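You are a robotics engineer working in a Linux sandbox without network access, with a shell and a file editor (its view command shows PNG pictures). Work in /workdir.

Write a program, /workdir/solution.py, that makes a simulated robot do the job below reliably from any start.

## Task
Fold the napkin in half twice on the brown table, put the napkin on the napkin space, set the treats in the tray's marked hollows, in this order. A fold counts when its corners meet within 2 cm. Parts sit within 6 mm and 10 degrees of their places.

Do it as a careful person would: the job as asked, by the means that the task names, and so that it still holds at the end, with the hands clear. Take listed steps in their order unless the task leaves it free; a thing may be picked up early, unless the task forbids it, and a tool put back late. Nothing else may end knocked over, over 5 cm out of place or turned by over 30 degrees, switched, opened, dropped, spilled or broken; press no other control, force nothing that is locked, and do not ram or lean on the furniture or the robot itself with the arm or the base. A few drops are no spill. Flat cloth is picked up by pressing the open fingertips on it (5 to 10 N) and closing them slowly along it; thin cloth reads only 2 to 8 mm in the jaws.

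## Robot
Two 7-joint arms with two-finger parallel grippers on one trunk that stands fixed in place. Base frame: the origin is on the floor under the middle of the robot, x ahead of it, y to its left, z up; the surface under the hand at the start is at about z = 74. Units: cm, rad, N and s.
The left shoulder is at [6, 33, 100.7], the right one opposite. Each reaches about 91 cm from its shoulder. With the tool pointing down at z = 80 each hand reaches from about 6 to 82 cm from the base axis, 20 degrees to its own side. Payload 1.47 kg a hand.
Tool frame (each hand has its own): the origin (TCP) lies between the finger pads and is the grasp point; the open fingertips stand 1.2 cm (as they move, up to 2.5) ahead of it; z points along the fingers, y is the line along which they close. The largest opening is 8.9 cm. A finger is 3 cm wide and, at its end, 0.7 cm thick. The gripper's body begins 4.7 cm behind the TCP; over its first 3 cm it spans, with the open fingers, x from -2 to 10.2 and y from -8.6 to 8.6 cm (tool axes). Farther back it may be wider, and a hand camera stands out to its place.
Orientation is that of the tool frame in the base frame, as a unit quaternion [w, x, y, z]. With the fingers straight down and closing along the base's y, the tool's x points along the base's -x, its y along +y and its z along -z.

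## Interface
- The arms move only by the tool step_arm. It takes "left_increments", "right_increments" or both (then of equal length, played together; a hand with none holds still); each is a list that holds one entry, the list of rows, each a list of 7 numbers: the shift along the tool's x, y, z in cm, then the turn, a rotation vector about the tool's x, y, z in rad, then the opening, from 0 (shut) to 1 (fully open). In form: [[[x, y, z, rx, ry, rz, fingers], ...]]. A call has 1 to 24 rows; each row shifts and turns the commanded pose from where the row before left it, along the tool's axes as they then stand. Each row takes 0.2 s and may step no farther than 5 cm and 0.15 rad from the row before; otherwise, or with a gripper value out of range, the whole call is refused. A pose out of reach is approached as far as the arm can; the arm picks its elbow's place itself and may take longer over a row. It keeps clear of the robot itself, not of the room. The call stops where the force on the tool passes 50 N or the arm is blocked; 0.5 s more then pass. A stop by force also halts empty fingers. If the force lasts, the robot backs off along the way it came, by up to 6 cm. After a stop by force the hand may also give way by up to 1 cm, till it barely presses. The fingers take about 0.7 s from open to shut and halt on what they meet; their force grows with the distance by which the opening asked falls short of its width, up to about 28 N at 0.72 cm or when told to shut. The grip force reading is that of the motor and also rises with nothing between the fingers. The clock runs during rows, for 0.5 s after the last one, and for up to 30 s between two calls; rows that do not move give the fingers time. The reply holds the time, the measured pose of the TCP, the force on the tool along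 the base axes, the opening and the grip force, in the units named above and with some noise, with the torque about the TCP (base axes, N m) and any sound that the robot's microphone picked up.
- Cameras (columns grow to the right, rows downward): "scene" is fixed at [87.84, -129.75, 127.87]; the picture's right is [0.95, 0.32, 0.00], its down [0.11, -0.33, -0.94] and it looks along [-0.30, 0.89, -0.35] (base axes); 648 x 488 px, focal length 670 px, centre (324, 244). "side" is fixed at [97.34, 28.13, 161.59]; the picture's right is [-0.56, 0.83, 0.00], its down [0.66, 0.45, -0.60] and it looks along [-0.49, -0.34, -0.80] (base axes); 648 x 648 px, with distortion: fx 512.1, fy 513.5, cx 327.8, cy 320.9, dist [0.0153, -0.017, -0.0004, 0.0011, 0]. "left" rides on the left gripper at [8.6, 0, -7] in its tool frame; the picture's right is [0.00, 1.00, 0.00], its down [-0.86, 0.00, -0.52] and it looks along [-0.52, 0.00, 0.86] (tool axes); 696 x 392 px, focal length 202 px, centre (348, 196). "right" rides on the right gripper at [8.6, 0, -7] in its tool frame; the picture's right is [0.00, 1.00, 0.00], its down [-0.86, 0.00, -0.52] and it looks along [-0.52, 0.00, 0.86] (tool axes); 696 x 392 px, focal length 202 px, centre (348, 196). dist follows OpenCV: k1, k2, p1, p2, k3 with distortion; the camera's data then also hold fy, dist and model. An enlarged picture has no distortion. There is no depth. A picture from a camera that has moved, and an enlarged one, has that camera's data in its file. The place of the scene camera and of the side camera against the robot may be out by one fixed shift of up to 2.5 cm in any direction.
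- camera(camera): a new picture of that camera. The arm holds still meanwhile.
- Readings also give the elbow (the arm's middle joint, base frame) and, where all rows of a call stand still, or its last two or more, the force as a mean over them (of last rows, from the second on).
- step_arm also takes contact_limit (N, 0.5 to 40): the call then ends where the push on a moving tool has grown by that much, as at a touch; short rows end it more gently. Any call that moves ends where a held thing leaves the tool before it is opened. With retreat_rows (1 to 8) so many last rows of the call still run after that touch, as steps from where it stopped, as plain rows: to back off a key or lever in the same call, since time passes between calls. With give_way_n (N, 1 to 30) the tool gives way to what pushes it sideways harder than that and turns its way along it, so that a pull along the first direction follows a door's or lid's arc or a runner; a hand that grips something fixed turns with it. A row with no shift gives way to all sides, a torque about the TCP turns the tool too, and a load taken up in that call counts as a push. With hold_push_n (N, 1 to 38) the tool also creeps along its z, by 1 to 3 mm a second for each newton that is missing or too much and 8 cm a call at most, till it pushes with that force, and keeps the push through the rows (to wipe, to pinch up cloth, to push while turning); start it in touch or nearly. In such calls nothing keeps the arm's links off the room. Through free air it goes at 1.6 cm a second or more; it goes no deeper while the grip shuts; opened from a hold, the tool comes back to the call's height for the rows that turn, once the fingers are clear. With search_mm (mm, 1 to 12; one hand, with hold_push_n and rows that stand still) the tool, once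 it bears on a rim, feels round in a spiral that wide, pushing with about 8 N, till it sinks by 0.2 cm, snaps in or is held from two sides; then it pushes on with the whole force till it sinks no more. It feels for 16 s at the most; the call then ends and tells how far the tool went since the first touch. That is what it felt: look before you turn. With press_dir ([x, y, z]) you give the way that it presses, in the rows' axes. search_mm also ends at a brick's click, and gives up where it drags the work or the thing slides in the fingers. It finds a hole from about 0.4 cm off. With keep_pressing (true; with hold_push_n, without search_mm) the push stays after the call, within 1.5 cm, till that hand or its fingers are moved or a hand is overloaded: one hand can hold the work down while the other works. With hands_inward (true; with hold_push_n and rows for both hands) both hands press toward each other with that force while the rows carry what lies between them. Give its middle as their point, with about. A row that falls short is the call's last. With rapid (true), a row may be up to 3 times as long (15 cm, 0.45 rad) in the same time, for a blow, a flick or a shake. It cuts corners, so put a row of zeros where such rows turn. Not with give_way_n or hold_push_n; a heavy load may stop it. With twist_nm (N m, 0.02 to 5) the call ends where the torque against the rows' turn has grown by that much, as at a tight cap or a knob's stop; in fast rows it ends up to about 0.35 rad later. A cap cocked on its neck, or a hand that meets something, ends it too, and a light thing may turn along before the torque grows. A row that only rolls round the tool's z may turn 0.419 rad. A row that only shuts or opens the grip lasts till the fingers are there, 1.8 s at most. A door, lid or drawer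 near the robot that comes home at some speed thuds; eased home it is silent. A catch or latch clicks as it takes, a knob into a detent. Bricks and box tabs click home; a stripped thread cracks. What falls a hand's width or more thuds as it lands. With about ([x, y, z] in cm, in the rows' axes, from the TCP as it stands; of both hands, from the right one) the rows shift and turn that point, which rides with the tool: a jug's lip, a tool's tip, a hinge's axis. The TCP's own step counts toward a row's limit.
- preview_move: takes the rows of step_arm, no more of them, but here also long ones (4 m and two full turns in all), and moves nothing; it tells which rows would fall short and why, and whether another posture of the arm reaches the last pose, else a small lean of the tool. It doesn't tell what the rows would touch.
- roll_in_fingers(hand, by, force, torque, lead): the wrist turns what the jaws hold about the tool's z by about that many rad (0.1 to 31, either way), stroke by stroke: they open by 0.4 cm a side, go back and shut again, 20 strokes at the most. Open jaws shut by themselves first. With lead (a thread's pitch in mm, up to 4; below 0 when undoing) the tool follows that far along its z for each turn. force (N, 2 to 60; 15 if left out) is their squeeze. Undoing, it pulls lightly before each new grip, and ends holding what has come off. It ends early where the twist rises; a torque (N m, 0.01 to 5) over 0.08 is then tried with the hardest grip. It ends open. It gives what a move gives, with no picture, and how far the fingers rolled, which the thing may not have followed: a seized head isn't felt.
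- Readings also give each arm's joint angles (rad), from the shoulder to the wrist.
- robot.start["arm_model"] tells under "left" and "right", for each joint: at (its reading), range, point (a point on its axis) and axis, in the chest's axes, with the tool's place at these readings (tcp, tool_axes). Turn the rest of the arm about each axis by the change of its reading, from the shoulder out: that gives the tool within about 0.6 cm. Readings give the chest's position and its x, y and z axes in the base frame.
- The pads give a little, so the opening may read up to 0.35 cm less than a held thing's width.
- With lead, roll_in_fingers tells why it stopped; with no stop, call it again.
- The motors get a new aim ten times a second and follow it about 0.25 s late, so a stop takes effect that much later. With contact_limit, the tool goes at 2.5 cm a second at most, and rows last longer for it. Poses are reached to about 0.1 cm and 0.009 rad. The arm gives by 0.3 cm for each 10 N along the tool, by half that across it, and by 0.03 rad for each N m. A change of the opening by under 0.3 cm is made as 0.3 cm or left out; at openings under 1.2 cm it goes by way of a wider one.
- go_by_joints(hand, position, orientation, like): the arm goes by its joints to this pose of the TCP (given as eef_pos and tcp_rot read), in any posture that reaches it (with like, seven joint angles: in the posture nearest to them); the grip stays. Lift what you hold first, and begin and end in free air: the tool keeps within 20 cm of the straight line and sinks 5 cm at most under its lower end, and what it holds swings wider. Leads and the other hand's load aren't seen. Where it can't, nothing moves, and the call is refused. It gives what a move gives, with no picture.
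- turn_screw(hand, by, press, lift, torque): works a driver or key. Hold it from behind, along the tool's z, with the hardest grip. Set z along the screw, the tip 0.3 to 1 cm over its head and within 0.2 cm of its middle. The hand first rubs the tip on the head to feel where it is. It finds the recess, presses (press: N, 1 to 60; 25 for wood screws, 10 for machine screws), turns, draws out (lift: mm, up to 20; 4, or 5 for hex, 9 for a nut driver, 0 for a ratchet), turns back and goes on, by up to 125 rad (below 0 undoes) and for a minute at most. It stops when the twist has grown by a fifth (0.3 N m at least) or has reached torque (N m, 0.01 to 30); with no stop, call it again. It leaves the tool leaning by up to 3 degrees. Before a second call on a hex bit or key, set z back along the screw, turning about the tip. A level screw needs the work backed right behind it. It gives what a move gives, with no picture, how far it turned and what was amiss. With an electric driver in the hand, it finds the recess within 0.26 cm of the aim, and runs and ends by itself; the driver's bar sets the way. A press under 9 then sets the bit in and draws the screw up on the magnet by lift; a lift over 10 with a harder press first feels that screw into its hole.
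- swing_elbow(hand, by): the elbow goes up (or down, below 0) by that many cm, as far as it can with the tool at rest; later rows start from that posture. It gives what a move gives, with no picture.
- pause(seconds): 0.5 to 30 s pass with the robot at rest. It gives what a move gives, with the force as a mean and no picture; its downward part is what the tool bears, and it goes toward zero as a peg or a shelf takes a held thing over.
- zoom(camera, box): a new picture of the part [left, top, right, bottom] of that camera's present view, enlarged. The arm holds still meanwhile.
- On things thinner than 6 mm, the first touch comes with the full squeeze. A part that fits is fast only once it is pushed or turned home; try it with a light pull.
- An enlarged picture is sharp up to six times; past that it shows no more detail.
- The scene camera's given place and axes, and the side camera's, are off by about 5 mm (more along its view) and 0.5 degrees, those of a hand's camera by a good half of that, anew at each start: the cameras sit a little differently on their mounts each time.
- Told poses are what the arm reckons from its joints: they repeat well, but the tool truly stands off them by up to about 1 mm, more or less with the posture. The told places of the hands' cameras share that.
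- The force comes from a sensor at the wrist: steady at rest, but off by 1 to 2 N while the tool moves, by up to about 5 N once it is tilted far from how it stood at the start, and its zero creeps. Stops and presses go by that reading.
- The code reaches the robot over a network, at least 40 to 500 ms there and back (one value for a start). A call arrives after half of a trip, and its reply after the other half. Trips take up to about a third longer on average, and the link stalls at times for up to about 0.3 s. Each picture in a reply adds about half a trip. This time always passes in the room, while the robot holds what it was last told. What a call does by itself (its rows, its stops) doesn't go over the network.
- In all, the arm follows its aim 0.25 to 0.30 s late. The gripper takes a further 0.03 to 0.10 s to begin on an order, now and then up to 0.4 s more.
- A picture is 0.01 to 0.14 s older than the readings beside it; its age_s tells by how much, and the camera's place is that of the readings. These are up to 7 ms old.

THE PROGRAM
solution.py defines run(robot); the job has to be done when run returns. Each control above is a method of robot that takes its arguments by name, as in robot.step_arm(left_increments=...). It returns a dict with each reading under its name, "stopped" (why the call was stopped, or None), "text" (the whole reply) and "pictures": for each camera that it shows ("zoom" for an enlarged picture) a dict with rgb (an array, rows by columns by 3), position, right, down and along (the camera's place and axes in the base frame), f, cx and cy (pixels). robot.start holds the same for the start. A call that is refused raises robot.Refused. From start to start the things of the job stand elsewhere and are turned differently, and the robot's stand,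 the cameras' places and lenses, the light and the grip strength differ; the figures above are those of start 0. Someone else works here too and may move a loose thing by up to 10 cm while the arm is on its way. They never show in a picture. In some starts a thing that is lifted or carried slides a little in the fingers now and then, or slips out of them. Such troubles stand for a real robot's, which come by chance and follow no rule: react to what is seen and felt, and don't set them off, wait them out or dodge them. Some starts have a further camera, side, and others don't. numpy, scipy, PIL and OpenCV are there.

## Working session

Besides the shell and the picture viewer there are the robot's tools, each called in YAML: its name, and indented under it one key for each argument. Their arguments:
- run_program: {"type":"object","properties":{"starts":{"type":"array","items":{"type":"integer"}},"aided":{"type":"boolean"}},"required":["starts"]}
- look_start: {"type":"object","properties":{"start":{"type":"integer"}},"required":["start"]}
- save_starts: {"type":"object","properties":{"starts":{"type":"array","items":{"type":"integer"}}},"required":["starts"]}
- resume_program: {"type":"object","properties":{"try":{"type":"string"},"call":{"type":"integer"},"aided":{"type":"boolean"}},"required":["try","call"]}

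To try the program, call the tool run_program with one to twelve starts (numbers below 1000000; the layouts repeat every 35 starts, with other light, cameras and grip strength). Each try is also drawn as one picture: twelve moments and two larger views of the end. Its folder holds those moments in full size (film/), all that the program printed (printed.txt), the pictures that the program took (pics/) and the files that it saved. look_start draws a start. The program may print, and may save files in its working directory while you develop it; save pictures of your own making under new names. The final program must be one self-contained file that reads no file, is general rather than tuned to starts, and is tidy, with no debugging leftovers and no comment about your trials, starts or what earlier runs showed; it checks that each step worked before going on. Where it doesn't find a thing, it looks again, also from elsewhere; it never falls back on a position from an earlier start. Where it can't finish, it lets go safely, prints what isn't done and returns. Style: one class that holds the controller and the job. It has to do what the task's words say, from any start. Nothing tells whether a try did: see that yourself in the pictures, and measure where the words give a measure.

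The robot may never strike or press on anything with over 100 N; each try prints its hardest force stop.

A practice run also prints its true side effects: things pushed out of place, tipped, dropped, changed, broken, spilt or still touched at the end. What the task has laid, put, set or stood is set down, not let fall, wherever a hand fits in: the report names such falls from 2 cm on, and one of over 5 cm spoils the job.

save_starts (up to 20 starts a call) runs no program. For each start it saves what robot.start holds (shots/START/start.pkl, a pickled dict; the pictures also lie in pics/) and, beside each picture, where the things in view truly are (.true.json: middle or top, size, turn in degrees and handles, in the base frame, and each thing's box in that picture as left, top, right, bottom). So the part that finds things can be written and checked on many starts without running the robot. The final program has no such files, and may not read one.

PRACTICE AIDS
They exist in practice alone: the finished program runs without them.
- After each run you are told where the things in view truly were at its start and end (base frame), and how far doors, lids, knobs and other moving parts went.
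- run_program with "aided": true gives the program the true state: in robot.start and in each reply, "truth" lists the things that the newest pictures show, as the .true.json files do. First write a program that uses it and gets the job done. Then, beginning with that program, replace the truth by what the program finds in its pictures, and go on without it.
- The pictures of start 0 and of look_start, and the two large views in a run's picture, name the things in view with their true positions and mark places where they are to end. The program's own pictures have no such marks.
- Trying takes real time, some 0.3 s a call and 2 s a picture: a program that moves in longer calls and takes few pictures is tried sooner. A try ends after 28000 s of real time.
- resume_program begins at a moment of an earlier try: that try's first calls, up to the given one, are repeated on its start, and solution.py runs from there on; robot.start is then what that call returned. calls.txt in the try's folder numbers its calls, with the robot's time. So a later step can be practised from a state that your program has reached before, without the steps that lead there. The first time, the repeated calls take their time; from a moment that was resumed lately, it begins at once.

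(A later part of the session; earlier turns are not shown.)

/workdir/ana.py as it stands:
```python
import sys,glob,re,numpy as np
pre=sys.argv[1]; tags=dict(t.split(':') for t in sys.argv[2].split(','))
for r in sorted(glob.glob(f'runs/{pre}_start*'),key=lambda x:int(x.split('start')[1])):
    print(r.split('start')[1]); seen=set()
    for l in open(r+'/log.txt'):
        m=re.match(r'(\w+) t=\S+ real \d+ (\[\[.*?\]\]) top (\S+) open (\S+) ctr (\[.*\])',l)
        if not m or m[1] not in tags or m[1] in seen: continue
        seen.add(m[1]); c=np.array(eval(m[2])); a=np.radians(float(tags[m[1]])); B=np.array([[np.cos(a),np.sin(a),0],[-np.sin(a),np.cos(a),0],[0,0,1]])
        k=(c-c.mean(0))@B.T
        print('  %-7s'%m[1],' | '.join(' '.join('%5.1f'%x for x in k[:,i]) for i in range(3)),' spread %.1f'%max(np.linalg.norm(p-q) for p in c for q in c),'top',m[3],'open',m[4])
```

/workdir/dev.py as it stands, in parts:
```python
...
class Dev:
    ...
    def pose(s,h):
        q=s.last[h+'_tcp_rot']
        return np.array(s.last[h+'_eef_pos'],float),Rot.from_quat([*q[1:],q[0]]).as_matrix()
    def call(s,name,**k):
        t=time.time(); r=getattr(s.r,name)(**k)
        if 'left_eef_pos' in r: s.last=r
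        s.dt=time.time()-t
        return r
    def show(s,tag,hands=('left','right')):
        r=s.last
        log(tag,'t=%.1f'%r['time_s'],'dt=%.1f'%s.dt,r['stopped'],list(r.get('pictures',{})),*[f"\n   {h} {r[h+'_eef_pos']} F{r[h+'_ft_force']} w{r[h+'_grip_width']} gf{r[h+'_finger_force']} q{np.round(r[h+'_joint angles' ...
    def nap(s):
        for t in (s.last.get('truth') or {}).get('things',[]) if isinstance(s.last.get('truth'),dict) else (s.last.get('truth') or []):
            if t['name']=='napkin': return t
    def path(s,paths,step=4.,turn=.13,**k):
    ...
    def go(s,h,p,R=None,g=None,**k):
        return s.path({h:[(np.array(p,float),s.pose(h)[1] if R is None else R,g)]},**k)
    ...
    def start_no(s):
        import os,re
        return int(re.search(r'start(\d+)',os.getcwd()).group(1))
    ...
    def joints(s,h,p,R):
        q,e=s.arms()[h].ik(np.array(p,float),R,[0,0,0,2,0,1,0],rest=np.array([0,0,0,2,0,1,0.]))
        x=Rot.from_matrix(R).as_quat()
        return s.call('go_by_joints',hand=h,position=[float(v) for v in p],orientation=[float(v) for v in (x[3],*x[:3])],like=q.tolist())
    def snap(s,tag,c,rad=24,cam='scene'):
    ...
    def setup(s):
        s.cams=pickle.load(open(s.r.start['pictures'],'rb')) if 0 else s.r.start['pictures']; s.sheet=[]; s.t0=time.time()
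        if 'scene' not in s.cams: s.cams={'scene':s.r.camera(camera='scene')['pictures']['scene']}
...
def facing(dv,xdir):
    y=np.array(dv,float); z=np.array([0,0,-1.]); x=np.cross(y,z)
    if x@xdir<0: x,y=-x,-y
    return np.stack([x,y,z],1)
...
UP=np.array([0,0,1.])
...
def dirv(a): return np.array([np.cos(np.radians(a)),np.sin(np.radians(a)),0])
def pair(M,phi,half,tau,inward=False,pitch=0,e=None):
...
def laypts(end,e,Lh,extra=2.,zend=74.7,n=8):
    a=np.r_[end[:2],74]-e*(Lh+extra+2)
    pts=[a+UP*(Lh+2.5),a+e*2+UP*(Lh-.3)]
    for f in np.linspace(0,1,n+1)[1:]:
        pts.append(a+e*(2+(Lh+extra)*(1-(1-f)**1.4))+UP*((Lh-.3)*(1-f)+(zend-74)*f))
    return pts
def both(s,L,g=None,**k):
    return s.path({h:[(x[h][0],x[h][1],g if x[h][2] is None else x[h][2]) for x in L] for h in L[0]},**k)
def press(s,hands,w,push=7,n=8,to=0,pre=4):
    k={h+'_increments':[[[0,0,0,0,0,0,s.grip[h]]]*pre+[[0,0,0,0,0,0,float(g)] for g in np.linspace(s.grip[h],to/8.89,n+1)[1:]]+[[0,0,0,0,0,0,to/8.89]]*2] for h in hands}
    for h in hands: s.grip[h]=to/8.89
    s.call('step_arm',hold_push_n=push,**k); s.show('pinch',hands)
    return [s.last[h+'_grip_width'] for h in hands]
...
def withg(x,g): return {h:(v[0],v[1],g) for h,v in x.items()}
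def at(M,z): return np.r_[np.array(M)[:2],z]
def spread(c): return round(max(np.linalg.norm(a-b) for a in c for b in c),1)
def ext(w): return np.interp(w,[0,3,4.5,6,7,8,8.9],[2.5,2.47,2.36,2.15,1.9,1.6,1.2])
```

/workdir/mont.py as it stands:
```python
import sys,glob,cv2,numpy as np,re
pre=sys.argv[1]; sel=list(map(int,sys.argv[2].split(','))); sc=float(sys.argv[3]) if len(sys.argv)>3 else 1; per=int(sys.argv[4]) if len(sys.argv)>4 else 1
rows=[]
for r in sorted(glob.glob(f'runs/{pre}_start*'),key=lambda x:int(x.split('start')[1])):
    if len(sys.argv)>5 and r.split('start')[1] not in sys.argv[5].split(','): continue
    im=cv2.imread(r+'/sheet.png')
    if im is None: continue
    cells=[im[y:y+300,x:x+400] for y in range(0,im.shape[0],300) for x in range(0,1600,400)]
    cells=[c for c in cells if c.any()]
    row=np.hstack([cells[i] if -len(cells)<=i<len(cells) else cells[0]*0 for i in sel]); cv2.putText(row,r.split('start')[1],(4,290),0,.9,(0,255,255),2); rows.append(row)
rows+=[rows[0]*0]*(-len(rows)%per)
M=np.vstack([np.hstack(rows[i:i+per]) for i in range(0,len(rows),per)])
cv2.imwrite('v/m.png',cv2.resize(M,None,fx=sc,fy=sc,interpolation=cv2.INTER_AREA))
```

```bash
cd /workdir && cat > solution.py <<'EOF'
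import sys; sys.path.insert(0,'/workdir')
from dev import *
# iron, straight extra, diagonal extra, carry mode
V=[(0,8,0,'rim'),(1,8,0,'rim'),(1,2,5,'rimd'),(0,2,5,'rimd'),(1,2,0,'in'),(1,5,5,'ind')]
H=('left','right')
def run(robot):
    d=Dev(robot); d.setup(); v=V[(d.start_no()-9)//35]; iron,ex,dg,mode=v; w=4.5; w2,tau,half=7,8,6.2
    c=np.array(d.nap()['own_corners']); M=c.mean(0); C=M+[0,0,5]
    u=c[0]+c[3]-c[1]-c[2]; phi=np.degrees(np.arctan2(u[1],u[0])); M=M+dirv(phi-90)*.4
    P=pair(at(M,92),phi,14,0,True)
    for h in H: d.joints(h,*P[h][:2])
    d.both([pair(at(M,z),phi,14,0,True) for z in(79,74.6)],w/8.89)
    ws=d.press(H,w); Lh=16-w/2; p1=20; e=dirv(p1+90); pts=laypts(M+e*5.5,e,Lh)
    L=[pair(at(M,pts[0][2]),phi,14,0,True)]+[pair(at(M+(pts[0]-M)*f,pts[0][2]),phi+(p1-phi)*f,14,0,True) for f in np.linspace(0,1,9)[1:]]
    d.both(L,step=3.5)
    d.both([pair(p,p1,14,0,True) for p in pts[1:]],step=2.5); d.show('laid')
    E=pair(pts[-1],p1,14,0,True)
    d.both([withg(E,g) for g in(.15,.3,.45,.45)]+[pair(pts[-1]+e*2+UP*1.5,p1,14,0,True),pair(pts[-1]+e*3+UP*14,p1,14,0,True)])
    d.snap('open',C); c=d.oc
    u=c[0]+c[3]-c[1]-c[2]; p2=np.degrees(np.arctan2(u[1],u[0]))+90; M=c.mean(0)+dirv(p2)*7.7
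    if iron:
        P=pair(M,p2,0,0); K=c.mean(0)+dirv(p2)*14.6
        def ir(s,z): return {h:(at(K+dirv(p2-90)*(s-(0 if h=='left' else 16)),z+2.5),P[h][1],None) for h in H}
        d.both([{h:(d.pose(h)[0],P[h][1],None) for h in H}],2/8.89,turn=.15)
        for s in(13.33,8,2.67):
            d.both([ir(s,78),ir(s,74.5)]); d.press(H,2,push=10,n=1,to=2,pre=1); d.both([ir(s,78)])
        d.both([ir(2.67,88)]); d.snap('iron',C); c=d.oc
    else: d.snap('iron',C)
    P=pair(at(M,88),p2,12,tau)
    if iron: d.both([{'left':(d.pose('left')[0]+[0,8,0],d.pose('left')[1],None),'right':(d.pose('right')[0]+[0,-16,0],d.pose('right')[1],None)}])
    else: d.both([{'left':(d.pose('left')[0]+[0,8,0],d.pose('left')[1],None),'right':(d.pose('right')[0]+[0,-16,0],d.pose('right')[1],None)}])
    d.both([P,pair(at(M,80),p2,half,tau),pair(at(M,74.8-2.5+ext(w2)),p2,half,tau)],w2/8.89,turn=.15); d.show('pre2')
    ws+=d.press(H,w2,n=10)
    e=dirv(p2-90); Lh=16-w2/2; pts=laypts(M+e*(6-w2/2),e,Lh,zend=75.5)
    if ex>2: pts=[p-e*(ex-2) for p in pts]+[pts[-1]]
    if dg: s=dirv(p2-45)*dg; pts=[p-s for p in pts]+[pts[-1]]
    pts.append(pts[-1]-UP*.5)
    d.both([pair(p,p2,half,tau) for p in [at(M,pts[0][2]),pts[0]]],step=2.5); d.snap('hang2',C)
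    d.both([pair(p,p2,half,tau) for p in pts[1:]],step=2.); d.snap('laid2',C,16)
    E=pair(pts[-1],p2,half,tau)
    d.both([withg(E,g) for g in(.15,.3,.45,.45)]+[pair(pts[-1]+e*2+UP*2,p2,half,tau),pair(pts[-1]+e*3+UP*10,p2,half+3,tau)])
    d.snap('open2',C,16); c=d.oc; s2=spread(c)
    T=np.array([40.6,-24.9,74.8]); w3=5
    F=lambda p,ph:pair(p,ph,half-.4,tau+3)
    G=pts[-1]+e*.3
    d.both([F(at(G,80),p2),F(at(G,75-2.5+ext(w3)),p2)],w3/8.89); ws+=d.press(H,w3,n=10); d.snap('pinch3',C,16)
    e3=dirv(0); Lh=13.; end=T+e3*(Lh-8)
    if mode[:3]=='rim':
        pts=[at(end-e3*22,74+Lh+2.5),at(end-e3*21,74+Lh+.5),at(end-e3*16.5,82),at(end-e3*11,78.5),at(end-e3*4,77),at(end,76)]
    else: pts=[p+UP*.8 for p in laypts(end,e3,Lh,extra=.5,zend=75)]
    if mode[-1]=='d': s=np.array([0,2.,0]); pts=[p-s for p in pts[:-1]]+[pts[-1]-s*.9-e3*1.5,pts[-1]]
    d.both([F(at(G-e*5,82),p2),F(at(G-e*7,92),p2)],step=2.5); d.snap('hang3',C)
    d.both([F(at(pts[0],92),90)],step=3.5); d.both([F(p,90) for p in pts],step=2.); d.snap('laid3',T,16)
    d.both([withg(F(pts[-1],90),g) for g in(.15,.3,.4,.4)]+[F(pts[-1]+e3*1+UP*2,90),F(pts[-1]+e3*2+UP*12,90)])
    d.snap('end',T,16); d.snap('end',T,16,'side'); c=d.oc
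    print(v,ws,'fold2',s2,'end',spread(c),'real %.0f'%(time.time()-d.t0))
EOF
```

```text
(no output)
```

run_program:
  starts: [9,44,79,114,149,184]
  aided: true

```text
start 9: the program ran to its end; ended at 77 s after 29 calls; force stops 0; side effects: none; picture: runs/010_start9/film.png
truly, at the start (base frame, cm): napkin middle [44.9, 19.4, 74.2], its own corners [[28.7, 34.8, 74.0], [29.0, 3.7, 74.0], [60.9, 3.6, 74.1], [60.6, 35.5, 74.0]], 100% lying open; brown table top [61.0, -5.0, 74.0], turned -90.0 degrees; napkin space top [40.6, -24.9, 74.8], turned -90.0 degrees; wooden treat tray middle [40.6, -34.0, 74.9], turned -90.0 degrees; small milk bottle middle [58.3, -16.3, 79.2], turned -78.0 degrees; mince pie middle [67.8, -21.0, 75.4], turned -178.0 degrees; small orange middle [61.1, -39.9, 76.2], turned 114.0 degrees; small apple middle [58.9, -31.1, 76.4], turned -89.0 degrees; carrot middle [68.6, -6.7, 75.1], turned 22.0 degrees
truly, at the end (base frame, cm): napkin middle [42.8, -25.0, 75.4], its own corners [[35.4, -30.2, 75.7], [37.1, -32.1, 74.8], [36.6, -33.1, 74.8], [35.8, -30.2, 74.8]], 18% lying open; brown table top [61.0, -5.0, 74.0], turned -90.0 degrees; napkin space top [40.6, -24.9, 74.8], turned -90.0 degrees; wooden treat tray middle [40.7, -34.0, 74.9], turned -90.0 degrees; small milk bottle middle [58.3, -16.3, 79.2], turned -78.0 degrees; mince pie middle [67.8, -21.0, 75.4], turned -178.0 degrees; small orange middle [61.1, -39.9, 76.2], turned 114.0 degrees; small apple middle [58.9, -31.1, 76.4], turned -89.0 degrees; carrot middle [68.6, -6.7, 75.1], turned 22.0 degrees
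(0, 8, 0, 'rim') [0.14, 0.14, 0.25, 0.22, 0.29, 0.22] fold2 1.4 end 3.3 real 627

start 44: the program ran to its end; ended at 97 s after 40 calls; force stops 0; side effects: none; picture: runs/010_start44/film.png
truly, at the start (base frame, cm): napkin middle [44.9, 19.4, 74.2], its own corners [[28.7, 34.8, 74.0], [29.0, 3.7, 74.0], [60.9, 3.6, 74.1], [60.6, 35.5, 74.0]], 100% lying open; brown table top [61.0, -5.0, 74.0], turned -90.0 degrees; napkin space top [40.6, -24.9, 74.8], turned -90.0 degrees; wooden treat tray middle [40.6, -34.0, 74.9], turned -90.0 degrees; small milk bottle middle [58.3, -16.3, 79.2], turned -78.0 degrees; mince pie middle [67.8, -21.0, 75.4], turned -178.0 degrees; small orange middle [61.1, -39.9, 76.2], turned 114.0 degrees; small apple middle [58.9, -31.1, 76.4], turned -89.0 degrees; carrot middle [68.6, -6.7, 75.1], turned 22.0 degrees
truly, at the end (base frame, cm): napkin middle [43.0, -25.4, 75.2], its own corners [[36.7, -32.8, 74.9], [36.2, -32.4, 74.9], [36.4, -33.5, 75.0], [37.4, -32.1, 74.8]], 19% lying open; brown table top [61.0, -5.0, 74.0], turned -90.0 degrees; napkin space top [40.6, -24.9, 74.8], turned -90.0 degrees; wooden treat tray middle [40.6, -34.0, 74.9], turned -90.0 degrees; small milk bottle middle [58.3, -16.3, 79.2], turned -78.0 degrees; mince pie middle [67.8, -21.0, 75.4], turned -178.0 degrees; small orange middle [61.1, -39.9, 76.2], turned 114.0 degrees; small apple middle [58.9, -31.1, 76.4], turned -89.0 degrees; carrot middle [68.6, -6.7, 75.1], turned 22.0 degrees
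(1, 8, 0, 'rim') [0.16, 0.16, 0.24, 0.2, 0.29, 0.32] fold2 1.7 end 1.7 real 748

start 79: the program ran to its end; ended at 96 s after 40 calls; force stops 0; side effects: none; picture: runs/010_start79/film.png
truly, at the start (base frame, cm): napkin middle [44.9, 19.4, 74.2], its own corners [[28.6, 34.8, 74.0], [29.0, 3.7, 74.0], [60.9, 3.6, 74.1], [60.6, 35.6, 74.0]], 100% lying open; brown table top [61.0, -5.0, 74.0], turned -90.0 degrees; napkin space top [40.6, -24.9, 74.8], turned -90.0 degrees; wooden treat tray middle [40.7, -34.0, 74.9], turned -90.0 degrees; small milk bottle middle [58.3, -16.3, 79.2], turned -78.0 degrees; mince pie middle [67.8, -21.0, 75.4], turned -178.0 degrees; small orange middle [61.1, -39.9, 76.2], turned 114.0 degrees; small apple middle [58.9, -31.1, 76.4], turned -89.0 degrees; carrot middle [68.6, -6.7, 75.1], turned 22.0 degrees
truly, at the end (base frame, cm): napkin middle [42.1, -25.0, 75.6], its own corners [[34.8, -29.4, 75.9], [34.7, -29.6, 76.0], [36.9, -33.1, 75.1], [35.6, -31.5, 75.6]], 17% lying open; brown table top [61.0, -5.0, 74.0], turned -90.0 degrees; napkin space top [40.6, -24.9, 74.8], turned -90.0 degrees; wooden treat tray middle [40.7, -34.0, 74.9], turned -90.0 degrees; small milk bottle middle [58.3, -16.3, 79.2], turned -78.0 degrees; mince pie middle [67.8, -21.0, 75.4], turned -178.0 degrees; small orange middle [61.1, -39.9, 76.2], turned 114.0 degrees; small apple middle [58.9, -31.1, 76.4], turned -89.0 degrees; carrot middle [68.6, -6.7, 75.1], turned 22.0 degrees
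(1, 2, 5, 'rimd') [0.15, 0.15, 0.25, 0.25, 0.33, 0.15] fold2 2.1 end 4.3 real 760

start 114: the program ran to its end; ended at 78 s after 29 calls; force stops 0; side effects: none; picture: runs/010_start114/film.png
truly, at the start (base frame, cm): napkin middle [44.9, 19.4, 74.2], its own corners [[28.7, 34.8, 74.0], [29.0, 3.7, 74.0], [60.9, 3.6, 74.1], [60.6, 35.5, 74.0]], 100% lying open; brown table top [61.0, -5.0, 74.0], turned -90.0 degrees; napkin space top [40.6, -24.9, 74.8], turned -90.0 degrees; wooden treat tray middle [40.6, -34.0, 74.9], turned -90.0 degrees; small milk bottle middle [58.3, -16.3, 79.2], turned -78.0 degrees; mince pie middle [67.8, -21.0, 75.4], turned -178.0 degrees; small orange middle [61.1, -39.9, 76.2], turned 114.0 degrees; small apple middle [58.9, -31.1, 76.4], turned -89.0 degrees; carrot middle [68.6, -6.7, 75.1], turned 22.0 degrees
truly, at the end (base frame, cm): napkin middle [43.4, -25.6, 75.2], its own corners [[37.0, -33.1, 74.8], [37.5, -32.8, 74.9], [36.9, -33.0, 74.9], [38.7, -33.1, 74.8]], 19% lying open; brown table top [61.0, -5.0, 74.0], turned -90.0 degrees; napkin space top [40.6, -24.9, 74.8], turned -90.0 degrees; wooden treat tray middle [40.6, -34.0, 74.9], turned -90.0 degrees; small milk bottle middle [58.3, -16.3, 79.2], turned -78.0 degrees; mince pie middle [67.8, -21.0, 75.4], turned -178.0 degrees; small orange middle [61.1, -39.9, 76.2], turned 114.0 degrees; small apple middle [58.9, -31.1, 76.4], turned -89.0 degrees; carrot middle [68.6, -6.7, 75.1], turned 22.0 degrees
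(0, 2, 5, 'rimd') [0.16, 0.16, 0.24, 0.2, 0.29, 0.2] fold2 1.8 end 1.8 real 627

start 149: the program ran to its end; ended at 94 s after 40 calls; force stops 0; side effects: none; picture: runs/010_start149/film.png
truly, at the start (base frame, cm): napkin middle [44.9, 19.4, 74.2], its own corners [[28.7, 34.8, 74.0], [29.0, 3.7, 74.0], [60.9, 3.6, 74.1], [60.6, 35.5, 74.0]], 100% lying open; brown table top [61.0, -5.0, 74.0], turned -90.0 degrees; napkin space top [40.6, -24.9, 74.8], turned -90.0 degrees; wooden treat tray middle [40.6, -34.0, 74.9], turned -90.0 degrees; small milk bottle middle [58.3, -16.3, 79.2], turned -78.0 degrees; mince pie middle [67.8, -21.0, 75.4], turned -178.0 degrees; small orange middle [61.1, -39.9, 76.2], turned 114.0 degrees; small apple middle [58.9, -31.1, 76.4], turned -89.0 degrees; carrot middle [68.6, -6.7, 75.1], turned 22.0 degrees
truly, at the end (base frame, cm): napkin middle [42.3, -25.2, 75.5], its own corners [[34.6, -32.1, 75.3], [34.9, -30.5, 75.3], [36.6, -32.3, 75.3], [38.2, -33.7, 74.8]], 19% lying open; brown table top [61.0, -5.0, 74.0], turned -90.0 degrees; napkin space top [40.6, -24.9, 74.8], turned -90.0 degrees; wooden treat tray middle [40.6, -34.0, 74.9], turned -90.0 degrees; small milk bottle middle [58.3, -16.3, 79.2], turned -78.0 degrees; mince pie middle [67.8, -21.0, 75.4], turned -178.0 degrees; small orange middle [61.1, -39.9, 76.2], turned 114.0 degrees; small apple middle [58.9, -31.1, 76.4], turned -89.0 degrees; carrot middle [68.6, -6.7, 75.1], turned 22.0 degrees
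(1, 2, 0, 'in') [0.16, 0.16, 0.21, 0.21, 0.23, 0.16] fold2 2.9 end 4.6 real 686

start 184: the program ran to its end; ended at 103 s after 40 calls; force stops 0; side effects: none; picture: runs/010_start184/film.png
truly, at the start (base frame, cm): napkin middle [44.9, 19.4, 74.2], its own corners [[28.7, 34.8, 74.0], [29.0, 3.7, 74.0], [60.9, 3.6, 74.1], [60.6, 35.5, 74.0]], 100% lying open; brown table top [61.0, -5.0, 74.0], turned -90.0 degrees; napkin space top [40.6, -24.9, 74.8], turned -90.0 degrees; wooden treat tray middle [40.6, -34.0, 74.9], turned -90.0 degrees; small milk bottle middle [58.3, -16.3, 79.2], turned -78.0 degrees; mince pie middle [67.8, -21.0, 75.4], turned -178.0 degrees; small orange middle [61.1, -39.9, 76.2], turned 114.0 degrees; small apple middle [58.9, -31.1, 76.4], turned -89.0 degrees; carrot middle [68.6, -6.7, 75.1], turned 22.0 degrees
truly, at the end (base frame, cm): napkin middle [43.1, -25.2, 75.3], its own corners [[36.7, -32.5, 75.7], [36.2, -31.5, 75.8], [36.5, -32.7, 75.9], [36.7, -31.3, 75.6]], 16% lying open; brown table top [61.0, -5.0, 74.0], turned -90.0 degrees; napkin space top [40.6, -24.9, 74.8], turned -90.0 degrees; wooden treat tray middle [40.6, -34.0, 74.9], turned -90.0 degrees; small milk bottle middle [58.3, -16.3, 79.2], turned -78.0 degrees; mince pie middle [67.8, -21.0, 75.4], turned -178.0 degrees; small orange middle [61.1, -39.9, 76.2], turned 114.0 degrees; small apple middle [58.9, -31.1, 76.4], turned -89.0 degrees; carrot middle [68.6, -6.7, 75.1], turned 22.0 degrees
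(1, 5, 5, 'ind') [0.15, 0.15, 0.23, 0.23, 0.46, 0.46] fold2 1.5 end 1.4 real 903
```

```bash
cd /workdir; python ana.py 010 open:110,iron:110,hang2:20,laid2:20,open2:20,pinch3:20,hang3:20,laid3:0,end:0; python mont.py 010 1,2,4,6,8 0.8
```

```text
9
  open      0.3   0.4  -0.3  -0.4 | -16.1  15.6  16.1 -15.6 |  -0.0  -0.0   0.1  -0.0  spread 32.2 top 75.6 open 0.5
  iron      0.3   0.4  -0.3  -0.4 | -16.1  15.6  16.1 -15.6 |  -0.0  -0.0   0.1  -0.0  spread 32.2 top 75.6 open 0.5
  hang2     0.3  -0.2  -1.5   1.4 |   0.3   0.5  -0.3  -0.6 |  -0.4  -0.3  -0.2   0.8  spread 3.1 top 91.9 open 0.07
  laid2    -0.1  -0.3  -0.6   1.0 |   0.7   0.2  -0.5  -0.4 |   0.0   0.0   0.1  -0.1  spread 1.7 top 78.3 open 0.2
  open2    -0.1  -0.2  -0.5   0.9 |   0.7   0.1  -0.6  -0.3 |   0.0   0.0   0.0  -0.1  spread 1.4 top 76.7 open 0.24
  pinch3   -0.4  -0.2  -0.4   1.0 |   0.6   0.2  -0.6  -0.2 |   0.0   0.0   0.0  -0.1  spread 1.5 top 76.7 open 0.17
  hang3     0.9   0.1  -2.7   1.7 |   1.1  -0.5  -1.6   0.9 |  -1.2   0.5   1.5  -0.7  spread 5.6 top 93.7 open 0.06
  laid3    -0.8   1.0   0.6  -0.6 |   1.2  -0.8  -1.8   1.2 |   0.8  -0.3  -0.3  -0.3  spread 3.5 top 78.1 open 0.16
  end      -0.9   0.9   0.5  -0.5 |   1.2  -0.7  -1.7   1.2 |   0.7  -0.2  -0.2  -0.2  spread 3.3 top 77.5 open 0.18
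44
  open     -0.4   0.5  -0.1  -0.1 | -15.9  15.9  15.9 -15.9 |  -0.0  -0.0   0.0   0.0  spread 31.8 top 75.7 open 0.49
  iron     -0.7   0.7   0.2  -0.2 | -15.9  15.9  15.9 -16.0 |  -0.0  -0.0   0.0   0.0  spread 31.9 top 74.8 open 0.5
  hang2     0.3   0.0  -1.3   1.0 |  -0.6   0.8  -0.5   0.3 |  -0.0   0.1   0.2  -0.1  spread 2.4 top 91.7 open 0.08
  laid2    -0.0  -0.3  -0.6   0.9 |  -0.1   0.4  -0.5   0.3 |   0.0   0.0   0.1  -0.1  spread 1.6 top 78.2 open 0.2
  open2     0.0  -0.3  -0.6   0.9 |  -0.1   0.2  -0.4   0.2 |  -0.0  -0.0   0.2  -0.1  spread 1.7 top 77.3 open 0.23
  pinch3    0.0  -0.3  -0.5   0.8 |  -0.0   0.2  -0.6   0.4 |  -0.0  -0.0   0.2  -0.1  spread 1.7 top 76.7 open 0.17
  hang3    -0.2  -0.2  -0.8   1.3 |  -0.0   0.3  -1.1   0.8 |  -0.2  -0.5   0.3   0.5  spread 2.9 top 94.0 open 0.06
  laid3    -0.0  -0.5  -0.1   0.7 |  -0.1   0.3  -1.0   0.8 |   0.0   0.0   0.1  -0.1  spread 2.0 top 78.4 open 0.16
  end      -0.1  -0.5  -0.3   0.7 |  -0.1   0.3  -0.8   0.6 |   0.0   0.0   0.1  -0.1  spread 1.7 top 76.5 open 0.19
79
  open     -0.5   0.7  -0.2  -0.0 | -15.8  16.0  15.9 -16.0 |   0.0  -0.1   0.0   0.0  spread 32.0 top 75.7 open 0.49
  iron     -0.8   0.7   0.3  -0.2 | -15.8  15.9  15.9 -16.0 |   0.1  -0.1   0.0   0.0  spread 31.9 top 74.9 open 0.5
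  hang2     0.7  -0.5  -1.9   1.6 |  -0.9   0.6   0.2   0.1 |   0.6  -0.2  -0.6   0.2  spread 3.6 top 91.8 open 0.06
  laid2     0.8  -0.4  -1.2   0.7 |  -0.7   0.4   0.1   0.2 |   0.1  -0.1  -0.1   0.1  spread 2.2 top 78.1 open 0.21
  open2     0.8  -0.3  -1.2   0.7 |  -0.7   0.3   0.1   0.3 |   0.1  -0.0  -0.0  -0.0  spread 2.1 top 76.3 open 0.25
  pinch3    0.7  -0.5  -0.6   0.5 |  -0.8   0.6  -0.0   0.3 |   0.2  -0.1  -0.1   0.0  spread 1.9 top 76.4 open 0.17
  hang3     0.4  -0.4  -1.0   0.9 |  -0.1   1.5  -1.3  -0.1 |  -0.5  -0.6   1.3  -0.3  spread 3.5 top 93.6 open 0.07
  laid3    -0.8  -0.9   1.6  -0.0 |   1.4   1.5  -2.2  -0.7 |   0.2   0.4  -0.5  -0.0  spread 4.6 top 78.0 open 0.16
  end      -0.7  -0.8   1.4   0.1 |   1.5   1.3  -2.2  -0.6 |   0.2   0.3  -0.6  -0.1  spread 4.3 top 77.6 open 0.17
114
  open      0.2   0.1  -0.2  -0.1 | -16.2  15.7  16.1 -15.6 |  -0.0  -0.0   0.0   0.0  spread 32.4 top 75.4 open 0.49
  iron      0.2   0.1  -0.2  -0.1 | -16.2  15.7  16.1 -15.6 |  -0.0  -0.0   0.0   0.0  spread 32.4 top 75.4 open 0.49
  hang2     0.3  -0.4  -1.6   1.7 |   0.1   0.1  -0.0  -0.2 |  -0.6   0.1  -0.4   0.8  spread 3.5 top 91.7 open 0.06
  laid2    -0.4   0.3  -0.9   1.0 |   0.4  -0.1  -0.1  -0.3 |   0.0   0.0   0.0  -0.1  spread 1.8 top 77.9 open 0.2
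  open2    -0.4   0.2  -0.8   1.0 |   0.4  -0.1  -0.0  -0.3 |   0.0   0.0   0.0  -0.1  spread 1.8 top 76.6 open 0.22
  pinch3   -0.4   0.0  -0.7   1.1 |   0.2  -0.0  -0.1  -0.1 |  -0.0   0.0   0.0  -0.0  spread 1.8 top 76.7 open 0.16
  hang3     0.1   0.2  -2.3   2.1 |  -0.2   0.2   0.1  -0.1 |  -0.6  -0.2  -0.2   1.1  spread 4.6 top 94.3 open 0.07
  laid3    -0.5  -0.0  -0.8   1.3 |  -0.1   0.2   0.0  -0.1 |  -0.0   0.1  -0.0  -0.0  spread 2.1 top 78.7 open 0.16
  end      -0.5   0.0  -0.7   1.2 |  -0.1   0.2   0.0  -0.1 |  -0.0   0.1   0.1  -0.0  spread 1.9 top 76.3 open 0.19
149
  open      0.6  -0.6  -0.0  -0.0 | -16.3  15.4  16.3 -15.5 |  -0.0  -0.0   0.0   0.0  spread 32.6 top 75.5 open 0.49
  iron      0.2  -0.4   0.2  -0.1 | -16.2  15.4  16.2 -15.4 |  -0.0  -0.0   0.0   0.0  spread 32.5 top 75.3 open 0.5
  hang2     0.6  -0.9  -1.7   2.0 |  -0.6   0.8   0.8  -1.0 |  -0.8   0.2  -0.2   0.7  spread 4.2 top 91.4 open 0.06
  laid2    -0.7   0.0  -0.8   1.5 |  -0.3   0.6   0.8  -1.0 |  -0.0   0.0   0.0  -0.0  spread 2.9 top 78.0 open 0.22
  open2    -0.7   0.0  -0.8   1.4 |  -0.3   0.5   0.9  -1.1 |  -0.0   0.0   0.0  -0.0  spread 2.9 top 76.6 open 0.25
  pinch3   -0.3   0.0  -0.8   1.1 |  -0.8   0.8   1.0  -0.9 |   0.0   0.0   0.0  -0.1  spread 2.7 top 76.2 open 0.17
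  hang3     1.8  -1.2  -2.4   1.7 |  -0.8   0.7   1.3  -1.2 |  -1.4   0.0   0.5   0.9  spread 5.0 top 93.6 open 0.09
  laid3    -1.4  -1.2   0.4   2.2 |   0.1   1.7  -0.2  -1.7 |   0.2   0.2   0.2  -0.5  spread 4.8 top 77.6 open 0.18
  end      -1.5  -1.2   0.5   2.1 |   0.1   1.7  -0.1  -1.5 |   0.1   0.1   0.1  -0.4  spread 4.6 top 76.9 open 0.19
184
  open     -0.4   0.8  -0.1  -0.4 | -16.0  15.8  15.9 -15.6 |   0.0  -0.2   0.0   0.2  spread 31.9 top 75.9 open 0.49
  iron     -0.8   1.0   0.4  -0.6 | -16.0  15.7  15.9 -15.6 |  -0.1  -0.2   0.0   0.2  spread 31.8 top 75.7 open 0.5
  hang2    -0.2  -0.6  -1.9   2.7 |  -0.8   0.4   0.3   0.2 |   0.2  -0.0  -0.3   0.2  spread 4.7 top 91.9 open 0.07
  laid2     0.5  -0.3  -0.9   0.7 |  -0.4   0.4   0.0  -0.1 |  -0.0  -0.0   0.1  -0.0  spread 1.7 top 78.1 open 0.2
  open2     0.4  -0.2  -0.8   0.7 |  -0.4   0.4  -0.0  -0.0 |  -0.0  -0.0   0.1  -0.0  spread 1.5 top 75.7 open 0.24
  pinch3    0.3  -0.3  -0.3   0.3 |  -0.4   0.5  -0.2   0.1 |   0.0  -0.1   0.0  -0.1  spread 1.1 top 76.2 open 0.16
  hang3     0.5   0.1  -2.6   2.0 |  -0.7   0.4  -0.7   1.0 |   0.0  -0.2   0.8  -0.7  spread 5.1 top 93.1 open 0.07
  laid3     0.2  -0.3  -0.0   0.2 |  -0.6   0.6  -0.7   0.6 |  -0.0  -0.0   0.2  -0.1  spread 1.3 top 77.3 open 0.14
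  end       0.2  -0.3  -0.0   0.2 |  -0.5   0.5  -0.7   0.7 |   0.0   0.0   0.1  -0.1  spread 1.4 top 77.2 open 0.16
```

View /workdir/v/m.png

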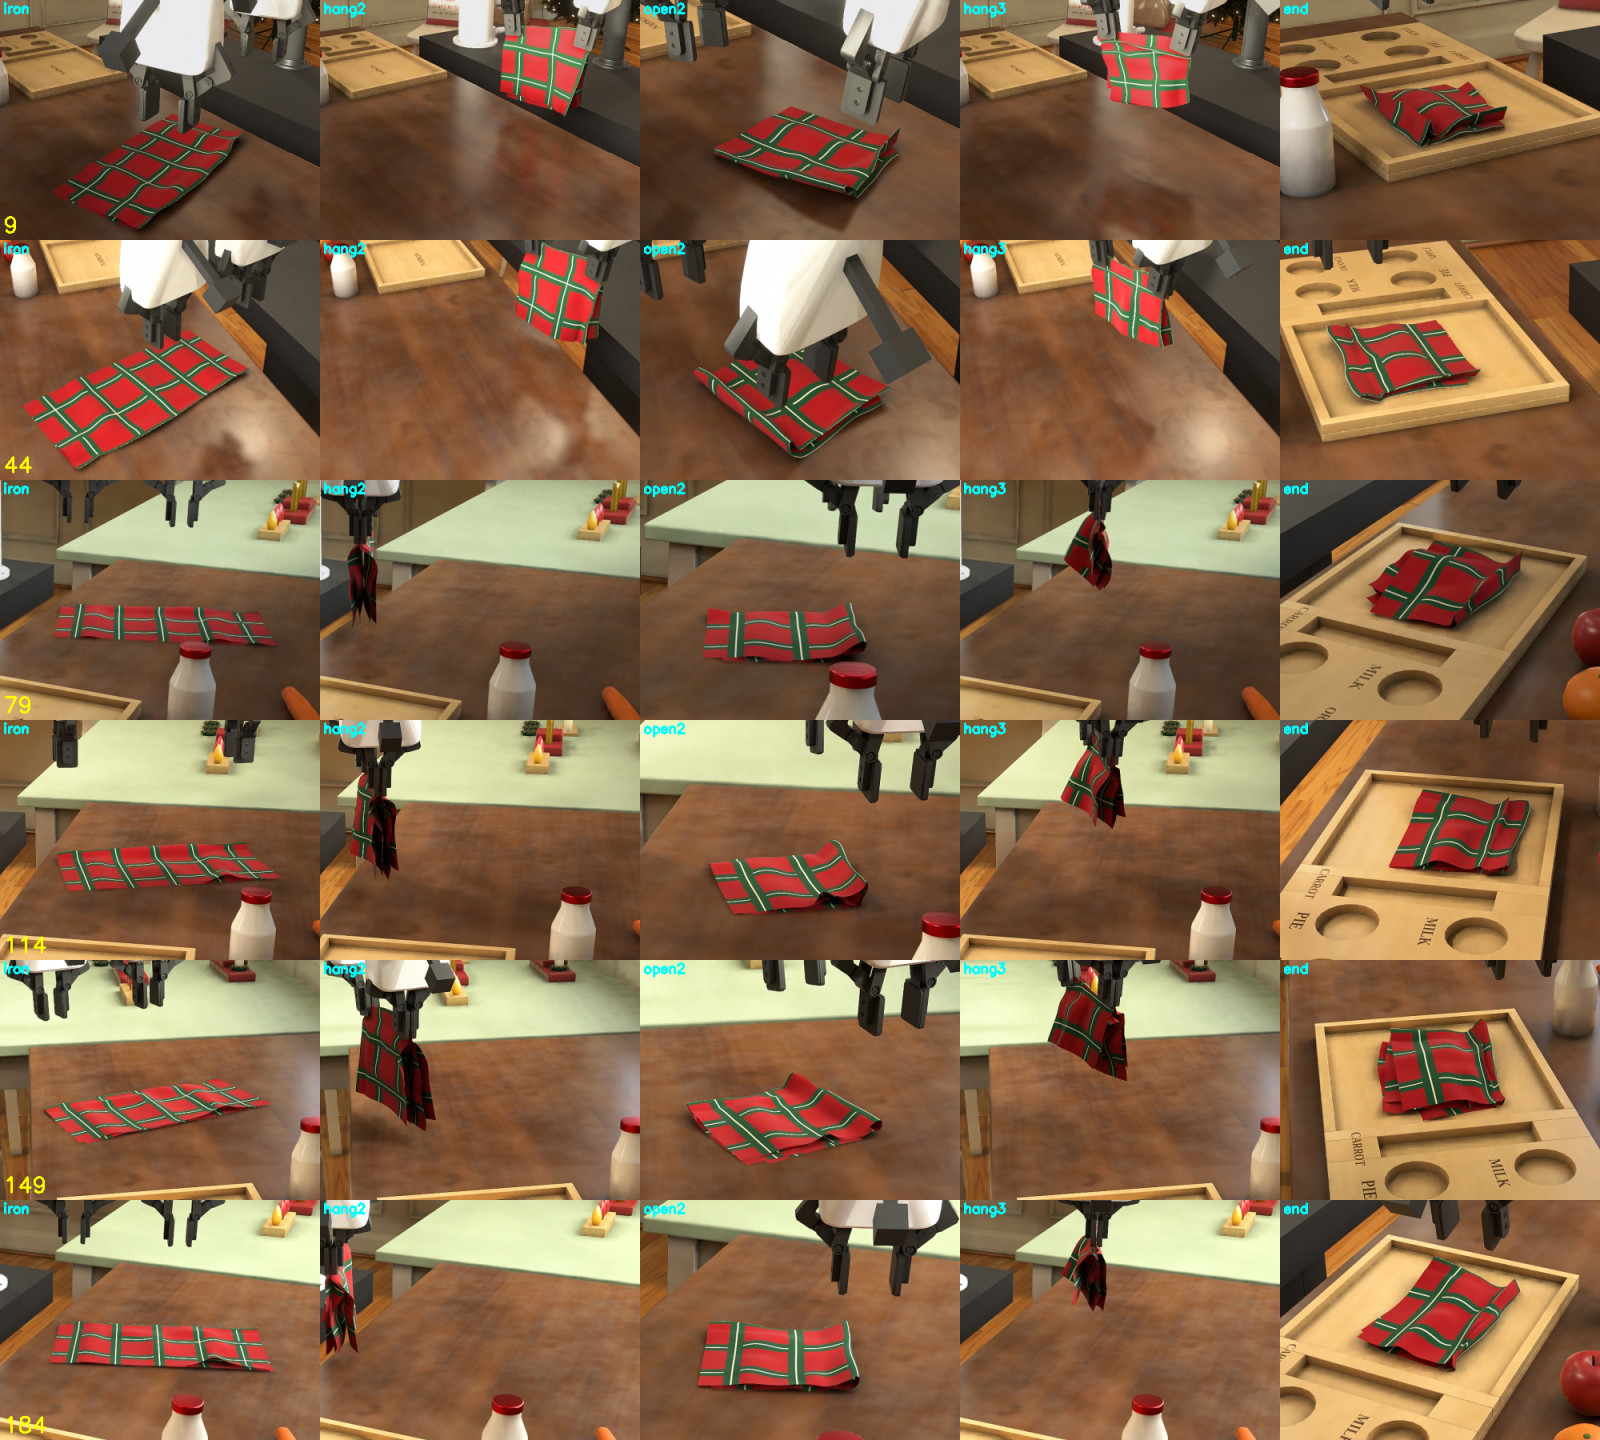

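```bash
cd /workdir && cut -c1-110 runs/010_start9/calls.txt; grep -E "^(laid2|open2)" runs/010_start9/log.txt; grep -A2 "^pre2" runs/010_start9/log.txt
```

```text
1 5.3 s go_by_joints
2 9.9 s go_by_joints
3 11.8 s step_arm
4 16.2 s step_arm
5 21.1 s step_arm
6 24.7 s step_arm
7 27.7 s step_arm
8 27.8 s zoom
9 27.9 s zoom
10 29.6 s step_arm
11 33.4 s step_arm
12 38.7 s step_arm
13 42.3 s step_arm
14 42.4 s zoom
15 47.4 s step_arm
16 47.5 s zoom
17 50.3 s step_arm
18 50.4 s zoom
19 52.0 s step_arm
20 62.2 s step_arm
21 62.3 s zoom
22 64.8 s step_arm
23 65.0 s zoom
24 68.8 s step_arm
25 73.2 s step_arm
26 73.3 s zoom
27 76.2 s step_arm
28 76.3 s zoom
29 76.5 s zoom
laid2 t=47.4 real 290 [[38.7, 10.3, 74.1], [38.7, 9.8, 74.1], [38.6, 9.0, 74.2], [40.1, 9.7, 74.0]] top 78.3 open 0.2 ctr [43.5, 18.6, 74.8]
open2 t=50.3 real 323 [[38.8, 10.3, 74.1], [38.9, 9.7, 74.1], [38.9, 8.9, 74.1], [40.1, 9.7, 74.0]] top 76.7 open 0.24 ctr [44.0, 18.7, 74.5]
pre2 t=33.4 dt=6.2 None [] 
   left [43.0, 25.74, 76.87] F[-0.3, 0.0, -0.1] w7.06 gf0.0 q[-0.3, 0.1, 0.46, 2.64, 0.23, 0.35, 1.86] 
   right [47.41, 13.49, 76.92] F[0.1, 0.3, 0.2] w6.95 gf0.1 q[0.67, 0.72, 0.17, 1.63, 0.02, 0.73, 2.0]
```

```bash
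cd /workdir && cat >> dev.py <<'EOF'
def variant(V):
    import os,fcntl
    with open('/workdir/counter.txt','r+') as f:
        fcntl.flock(f,fcntl.LOCK_EX); n=int(f.read() or 0); f.seek(0); f.write(str(n+1)); f.truncate()
    return V[n%len(V)]
def tilted(p,e,tilt,xdir,w=0,roll=0):
    # tool leaning toward +e by tilt; p = inner face edge of the outer finger's tip
    R=facing(e,xdir); R=Rot.from_rotvec(np.cross(UP,e)*np.radians(tilt)).as_matrix()@R
    y=R[:,1]*np.sign(R[:,1]@e)
    return (np.array(p,float)-y*w/2-R[:,2]*ext(w),R,w/8.89)
EOF
echo -n 0 > counter.txt
cat > solution.py <<'EOF'
import sys; sys.path.insert(0,'/workdir')
from dev import *
V=[('fix',2.3,0.15),('scoop',38,2.0),('sym',2.5,0.15)]
H=('left','right')
def run(robot):
    d=Dev(robot); d.setup(); v=variant(V); h='left'
    d.cams['side']=robot.camera(camera='side')['pictures']['side']; d.call('pause',seconds=.5)
    e=dirv(20); u=dirv(110); M=np.array([44.0,18.7,74]); K=M+e*7.7; C=K+UP*2
    def look(t): d.snap(t,C,12); d.snap(t,C,12,'side')
    d.go('right',[45,-15,100],step=5); d.go('right',[40,-50,100],step=5); look('start')
    def run1(L,**k): d.path({h:L},**k)
    if v[0] in('fix','sym'):
        w=v[1]+1.8; I=at(K-e*v[1],74+v[2])
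        run1([tilted(I+e*w+UP*z,e,0,u,w) for z in(6,0)]); look('down')
        run1([tilted(I+e*(x if v[0]=='fix' else (w+x)/2),e,0,u,x) for x in list(np.linspace(w,0,9)[1:])+[0,0]]); G=I if v[0]=='fix' else I+e*w/2
    else:
        w=4.; t=v[1]; I=at(K+e*1.5,74.1+.7*np.sin(np.radians(t))); G=I-e*(1.5+v[2])
        run1([tilted(I+UP*z,e,t,u,w) for z in(6,0)]); run1([tilted(G,e,t,u,w)],step=.7); look('down')
        run1([tilted(G,e,t,u,x) for x in list(np.linspace(w,0,9)[1:])+[0,0]])
    ws=d.last['left_grip_width']; look('shut')
    F=lambda p,e=e,u=u:tilted(p,e,0,u)
    run1([F(at(G-e*5,82)),F(at(G-e*7,92))],step=2.5); d.snap('hang3',at(G-e*7,86),14)
    T=np.array([40.6,-24.9,74.8]); e3=dirv(0); Lh=13.8; end=T+e3*(Lh-8)
    pts=[at(end-e3*22,74+Lh+2.5),at(end-e3*21,74+Lh+.5),at(end-e3*16.5,82),at(end-e3*11,78.5),at(end-e3*4,77),at(end,76)]
    G=lambda p:F(p,e3,dirv(90))
    run1([G(at(pts[0],92))],step=3.5); run1([G(p) for p in pts],step=2.); d.snap('laid3',T,16)
    E=G(pts[-1])
    run1([(E[0],E[1],g) for g in(.15,.3,.4,.4)]+[G(pts[-1]+e3*1+UP*2)[:2]+(None,),G(pts[-1]+e3*2+UP*12)[:2]+(None,)])
    d.snap('end',T,16); d.snap('end',T,16,'side'); c=d.oc
    print(v,ws,'end',spread(c),'real %.0f'%(time.time()-d.t0))
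EOF
```

```text
(no output)
```

resume_program:
  try: "010_start9"
  call: 18
  aided: true

```text
start 9: the program ran to its end; ended at 78 s after 21 calls; force stops 0; side effects: none; picture: runs/011_start9/film.png
truly, at the start (base frame, cm): napkin middle [44.9, 19.4, 74.2], its own corners [[28.7, 34.8, 74.0], [29.0, 3.7, 74.0], [60.9, 3.6, 74.1], [60.6, 35.5, 74.0]], 100% lying open; brown table top [61.0, -5.0, 74.0], turned -90.0 degrees; napkin space top [40.6, -24.9, 74.8], turned -90.0 degrees; wooden treat tray middle [40.6, -34.0, 74.9], turned -90.0 degrees; small milk bottle middle [58.3, -16.3, 79.2], turned -78.0 degrees; mince pie middle [67.8, -21.0, 75.4], turned -178.0 degrees; small orange middle [61.1, -39.9, 76.2], turned 114.0 degrees; small apple middle [58.9, -31.1, 76.4], turned -89.0 degrees; carrot middle [68.6, -6.7, 75.1], turned 22.0 degrees
truly, at the end (base frame, cm): napkin middle [44.1, 18.8, 74.3], its own corners [[38.9, 10.3, 74.1], [39.1, 9.9, 74.1], [39.2, 8.9, 74.1], [40.3, 9.8, 74.0]], 23% lying open; brown table top [61.0, -5.0, 74.0], turned -90.0 degrees; napkin space top [40.6, -24.9, 74.8], turned -90.0 degrees; wooden treat tray middle [40.6, -34.0, 74.9], turned -90.0 degrees; small milk bottle middle [58.3, -16.3, 79.2], turned -78.0 degrees; mince pie middle [67.8, -21.0, 75.4], turned -178.0 degrees; small orange middle [61.1, -39.9, 76.2], turned 114.0 degrees; small apple middle [58.9, -31.1, 76.4], turned -89.0 degrees; carrot middle [68.6, -6.7, 75.1], turned 22.0 degrees
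('fix', 2.3, 0.15) 0.04 end 1.5 real 125
```

resume_program:
  try: "010_start9"
  call: 18
  aided: true

```text
start 9: the program ran to its end; ended at 79 s after 22 calls; force stops 0; side effects: none; picture: runs/012_start9/film.png
truly, at the start (base frame, cm): napkin middle [44.9, 19.4, 74.2], its own corners [[28.7, 34.8, 74.0], [29.0, 3.7, 74.0], [60.9, 3.6, 74.1], [60.6, 35.5, 74.0]], 100% lying open; brown table top [61.0, -5.0, 74.0], turned -90.0 degrees; napkin space top [40.6, -24.9, 74.8], turned -90.0 degrees; wooden treat tray middle [40.6, -34.0, 74.9], turned -90.0 degrees; small milk bottle middle [58.3, -16.3, 79.2], turned -78.0 degrees; mince pie middle [67.8, -21.0, 75.4], turned -178.0 degrees; small orange middle [61.1, -39.9, 76.2], turned 114.0 degrees; small apple middle [58.9, -31.1, 76.4], turned -89.0 degrees; carrot middle [68.6, -6.7, 75.1], turned 22.0 degrees
truly, at the end (base frame, cm): napkin middle [41.6, -25.1, 75.3], its own corners [[34.0, -31.4, 74.9], [33.9, -31.8, 74.9], [33.6, -32.8, 74.9], [35.0, -31.8, 74.8]], 23% lying open; brown table top [61.0, -5.0, 74.0], turned -90.0 degrees; napkin space top [40.6, -24.9, 74.8], turned -90.0 degrees; wooden treat tray middle [40.6, -34.0, 74.9], turned -90.0 degrees; small milk bottle middle [58.3, -16.3, 79.2], turned -78.0 degrees; mince pie middle [67.8, -21.0, 75.4], turned -178.0 degrees; small orange middle [61.1, -39.9, 76.2], turned 114.0 degrees; small apple middle [58.9, -31.1, 76.4], turned -89.0 degrees; carrot middle [68.6, -6.7, 75.1], turned 22.0 degrees
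('scoop', 38, 2.0) 0.25 end 1.7 real 250
```

resume_program:
  try: "010_start9"
  call: 18
  aided: true

```text
start 9: the program ran to its end; ended at 83 s after 21 calls; force stops 0; side effects: none; picture: runs/013_start9/film.png
truly, at the start (base frame, cm): napkin middle [44.9, 19.4, 74.2], its own corners [[28.7, 34.8, 74.0], [29.0, 3.7, 74.0], [60.9, 3.6, 74.1], [60.6, 35.5, 74.0]], 100% lying open; brown table top [61.0, -5.0, 74.0], turned -90.0 degrees; napkin space top [40.6, -24.9, 74.8], turned -90.0 degrees; wooden treat tray middle [40.6, -34.0, 74.9], turned -90.0 degrees; small milk bottle middle [58.3, -16.3, 79.2], turned -78.0 degrees; mince pie middle [67.8, -21.0, 75.4], turned -178.0 degrees; small orange middle [61.1, -39.9, 76.2], turned 114.0 degrees; small apple middle [58.9, -31.1, 76.4], turned -89.0 degrees; carrot middle [68.6, -6.7, 75.1], turned 22.0 degrees
truly, at the end (base frame, cm): napkin middle [46.1, 19.6, 74.3], its own corners [[40.9, 11.0, 74.1], [41.1, 10.7, 74.1], [41.2, 9.8, 74.2], [42.1, 10.5, 74.0]], 23% lying open; brown table top [61.0, -5.0, 74.0], turned -90.0 degrees; napkin space top [40.6, -24.9, 74.8], turned -90.0 degrees; wooden treat tray middle [40.6, -34.0, 74.9], turned -90.0 degrees; small milk bottle middle [58.3, -16.3, 79.2], turned -78.0 degrees; mince pie middle [67.8, -21.0, 75.4], turned -178.0 degrees; small orange middle [61.1, -39.9, 76.2], turned 114.0 degrees; small apple middle [58.9, -31.1, 76.4], turned -89.0 degrees; carrot middle [68.6, -6.7, 75.1], turned 22.0 degrees
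('sym', 2.5, 0.15) 0.0 end 1.3 real 120
```

```bash
cd /workdir; ls -dlt --time-style=full-iso runs/* | head -4
```

```text
drwxr-xr-x 4 agent agent 4096 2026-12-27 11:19:14.138528192 +0000 runs/013_start9
drwxr-xr-x 4 agent agent 4096 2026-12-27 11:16:41.922535028 +0000 runs/012_start9
drwxr-xr-x 4 agent agent 4096 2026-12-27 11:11:51.230548082 +0000 runs/011_start9
drwxr-xr-x 4 agent agent 4096 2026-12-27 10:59:59.674580038 +0000 runs/010_start184
```

```bash
cd /workdir && python -c "
import cv2,numpy as np
def cells(r):
    im=cv2.imread(f'runs/{r}/sheet.png'); return [im[y:y+300,x:x+400] for y in range(0,im.shape[0],300) for x in range(0,1600,400)]
a,b,c=[cells(r+'_start9') for r in('011','012','013')]
cv2.imwrite('v/m.png',np.vstack([np.hstack([a[2],a[4],c[4],b[0]]),np.hstack([b[2],b[3],b[4],b[5]]),np.hstack([b[6],b[7],b[8],b[9]])]))
"; python ana.py 012 start:20,down:20,shut:20,hang3:20,laid3:0,end:0
```

```text
9
  start    -0.2  -0.2  -0.4   0.8 |   0.7   0.2  -0.7  -0.3 |   0.0   0.0   0.0  -0.1  spread 1.4 top 76.6 open 0.24
  down     -0.2  -0.2  -0.5   0.8 |   0.7   0.1  -0.6  -0.2 |   0.0   0.0   0.0  -0.1  spread 1.4 top 76.6 open 0.23
  shut     -0.2  -0.2  -0.5   0.9 |   0.6   0.1  -0.6  -0.1 |   0.0   0.0   0.0  -0.1  spread 1.6 top 77.0 open 0.23
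  hang3     0.1  -0.3  -1.0   1.2 |   0.6   0.3  -0.6  -0.3 |  -0.2  -0.3  -0.5   0.9  spread 2.6 top 94.6 open 0.07
  laid3    -0.1  -0.2  -0.6   0.9 |   0.6   0.2  -0.7  -0.0 |   0.0   0.0   0.0  -0.1  spread 1.7 top 78.6 open 0.19
  end      -0.1  -0.2  -0.5   0.9 |   0.6   0.1  -0.8   0.1 |   0.0   0.0   0.0  -0.1  spread 1.7 top 76.9 open 0.23
```

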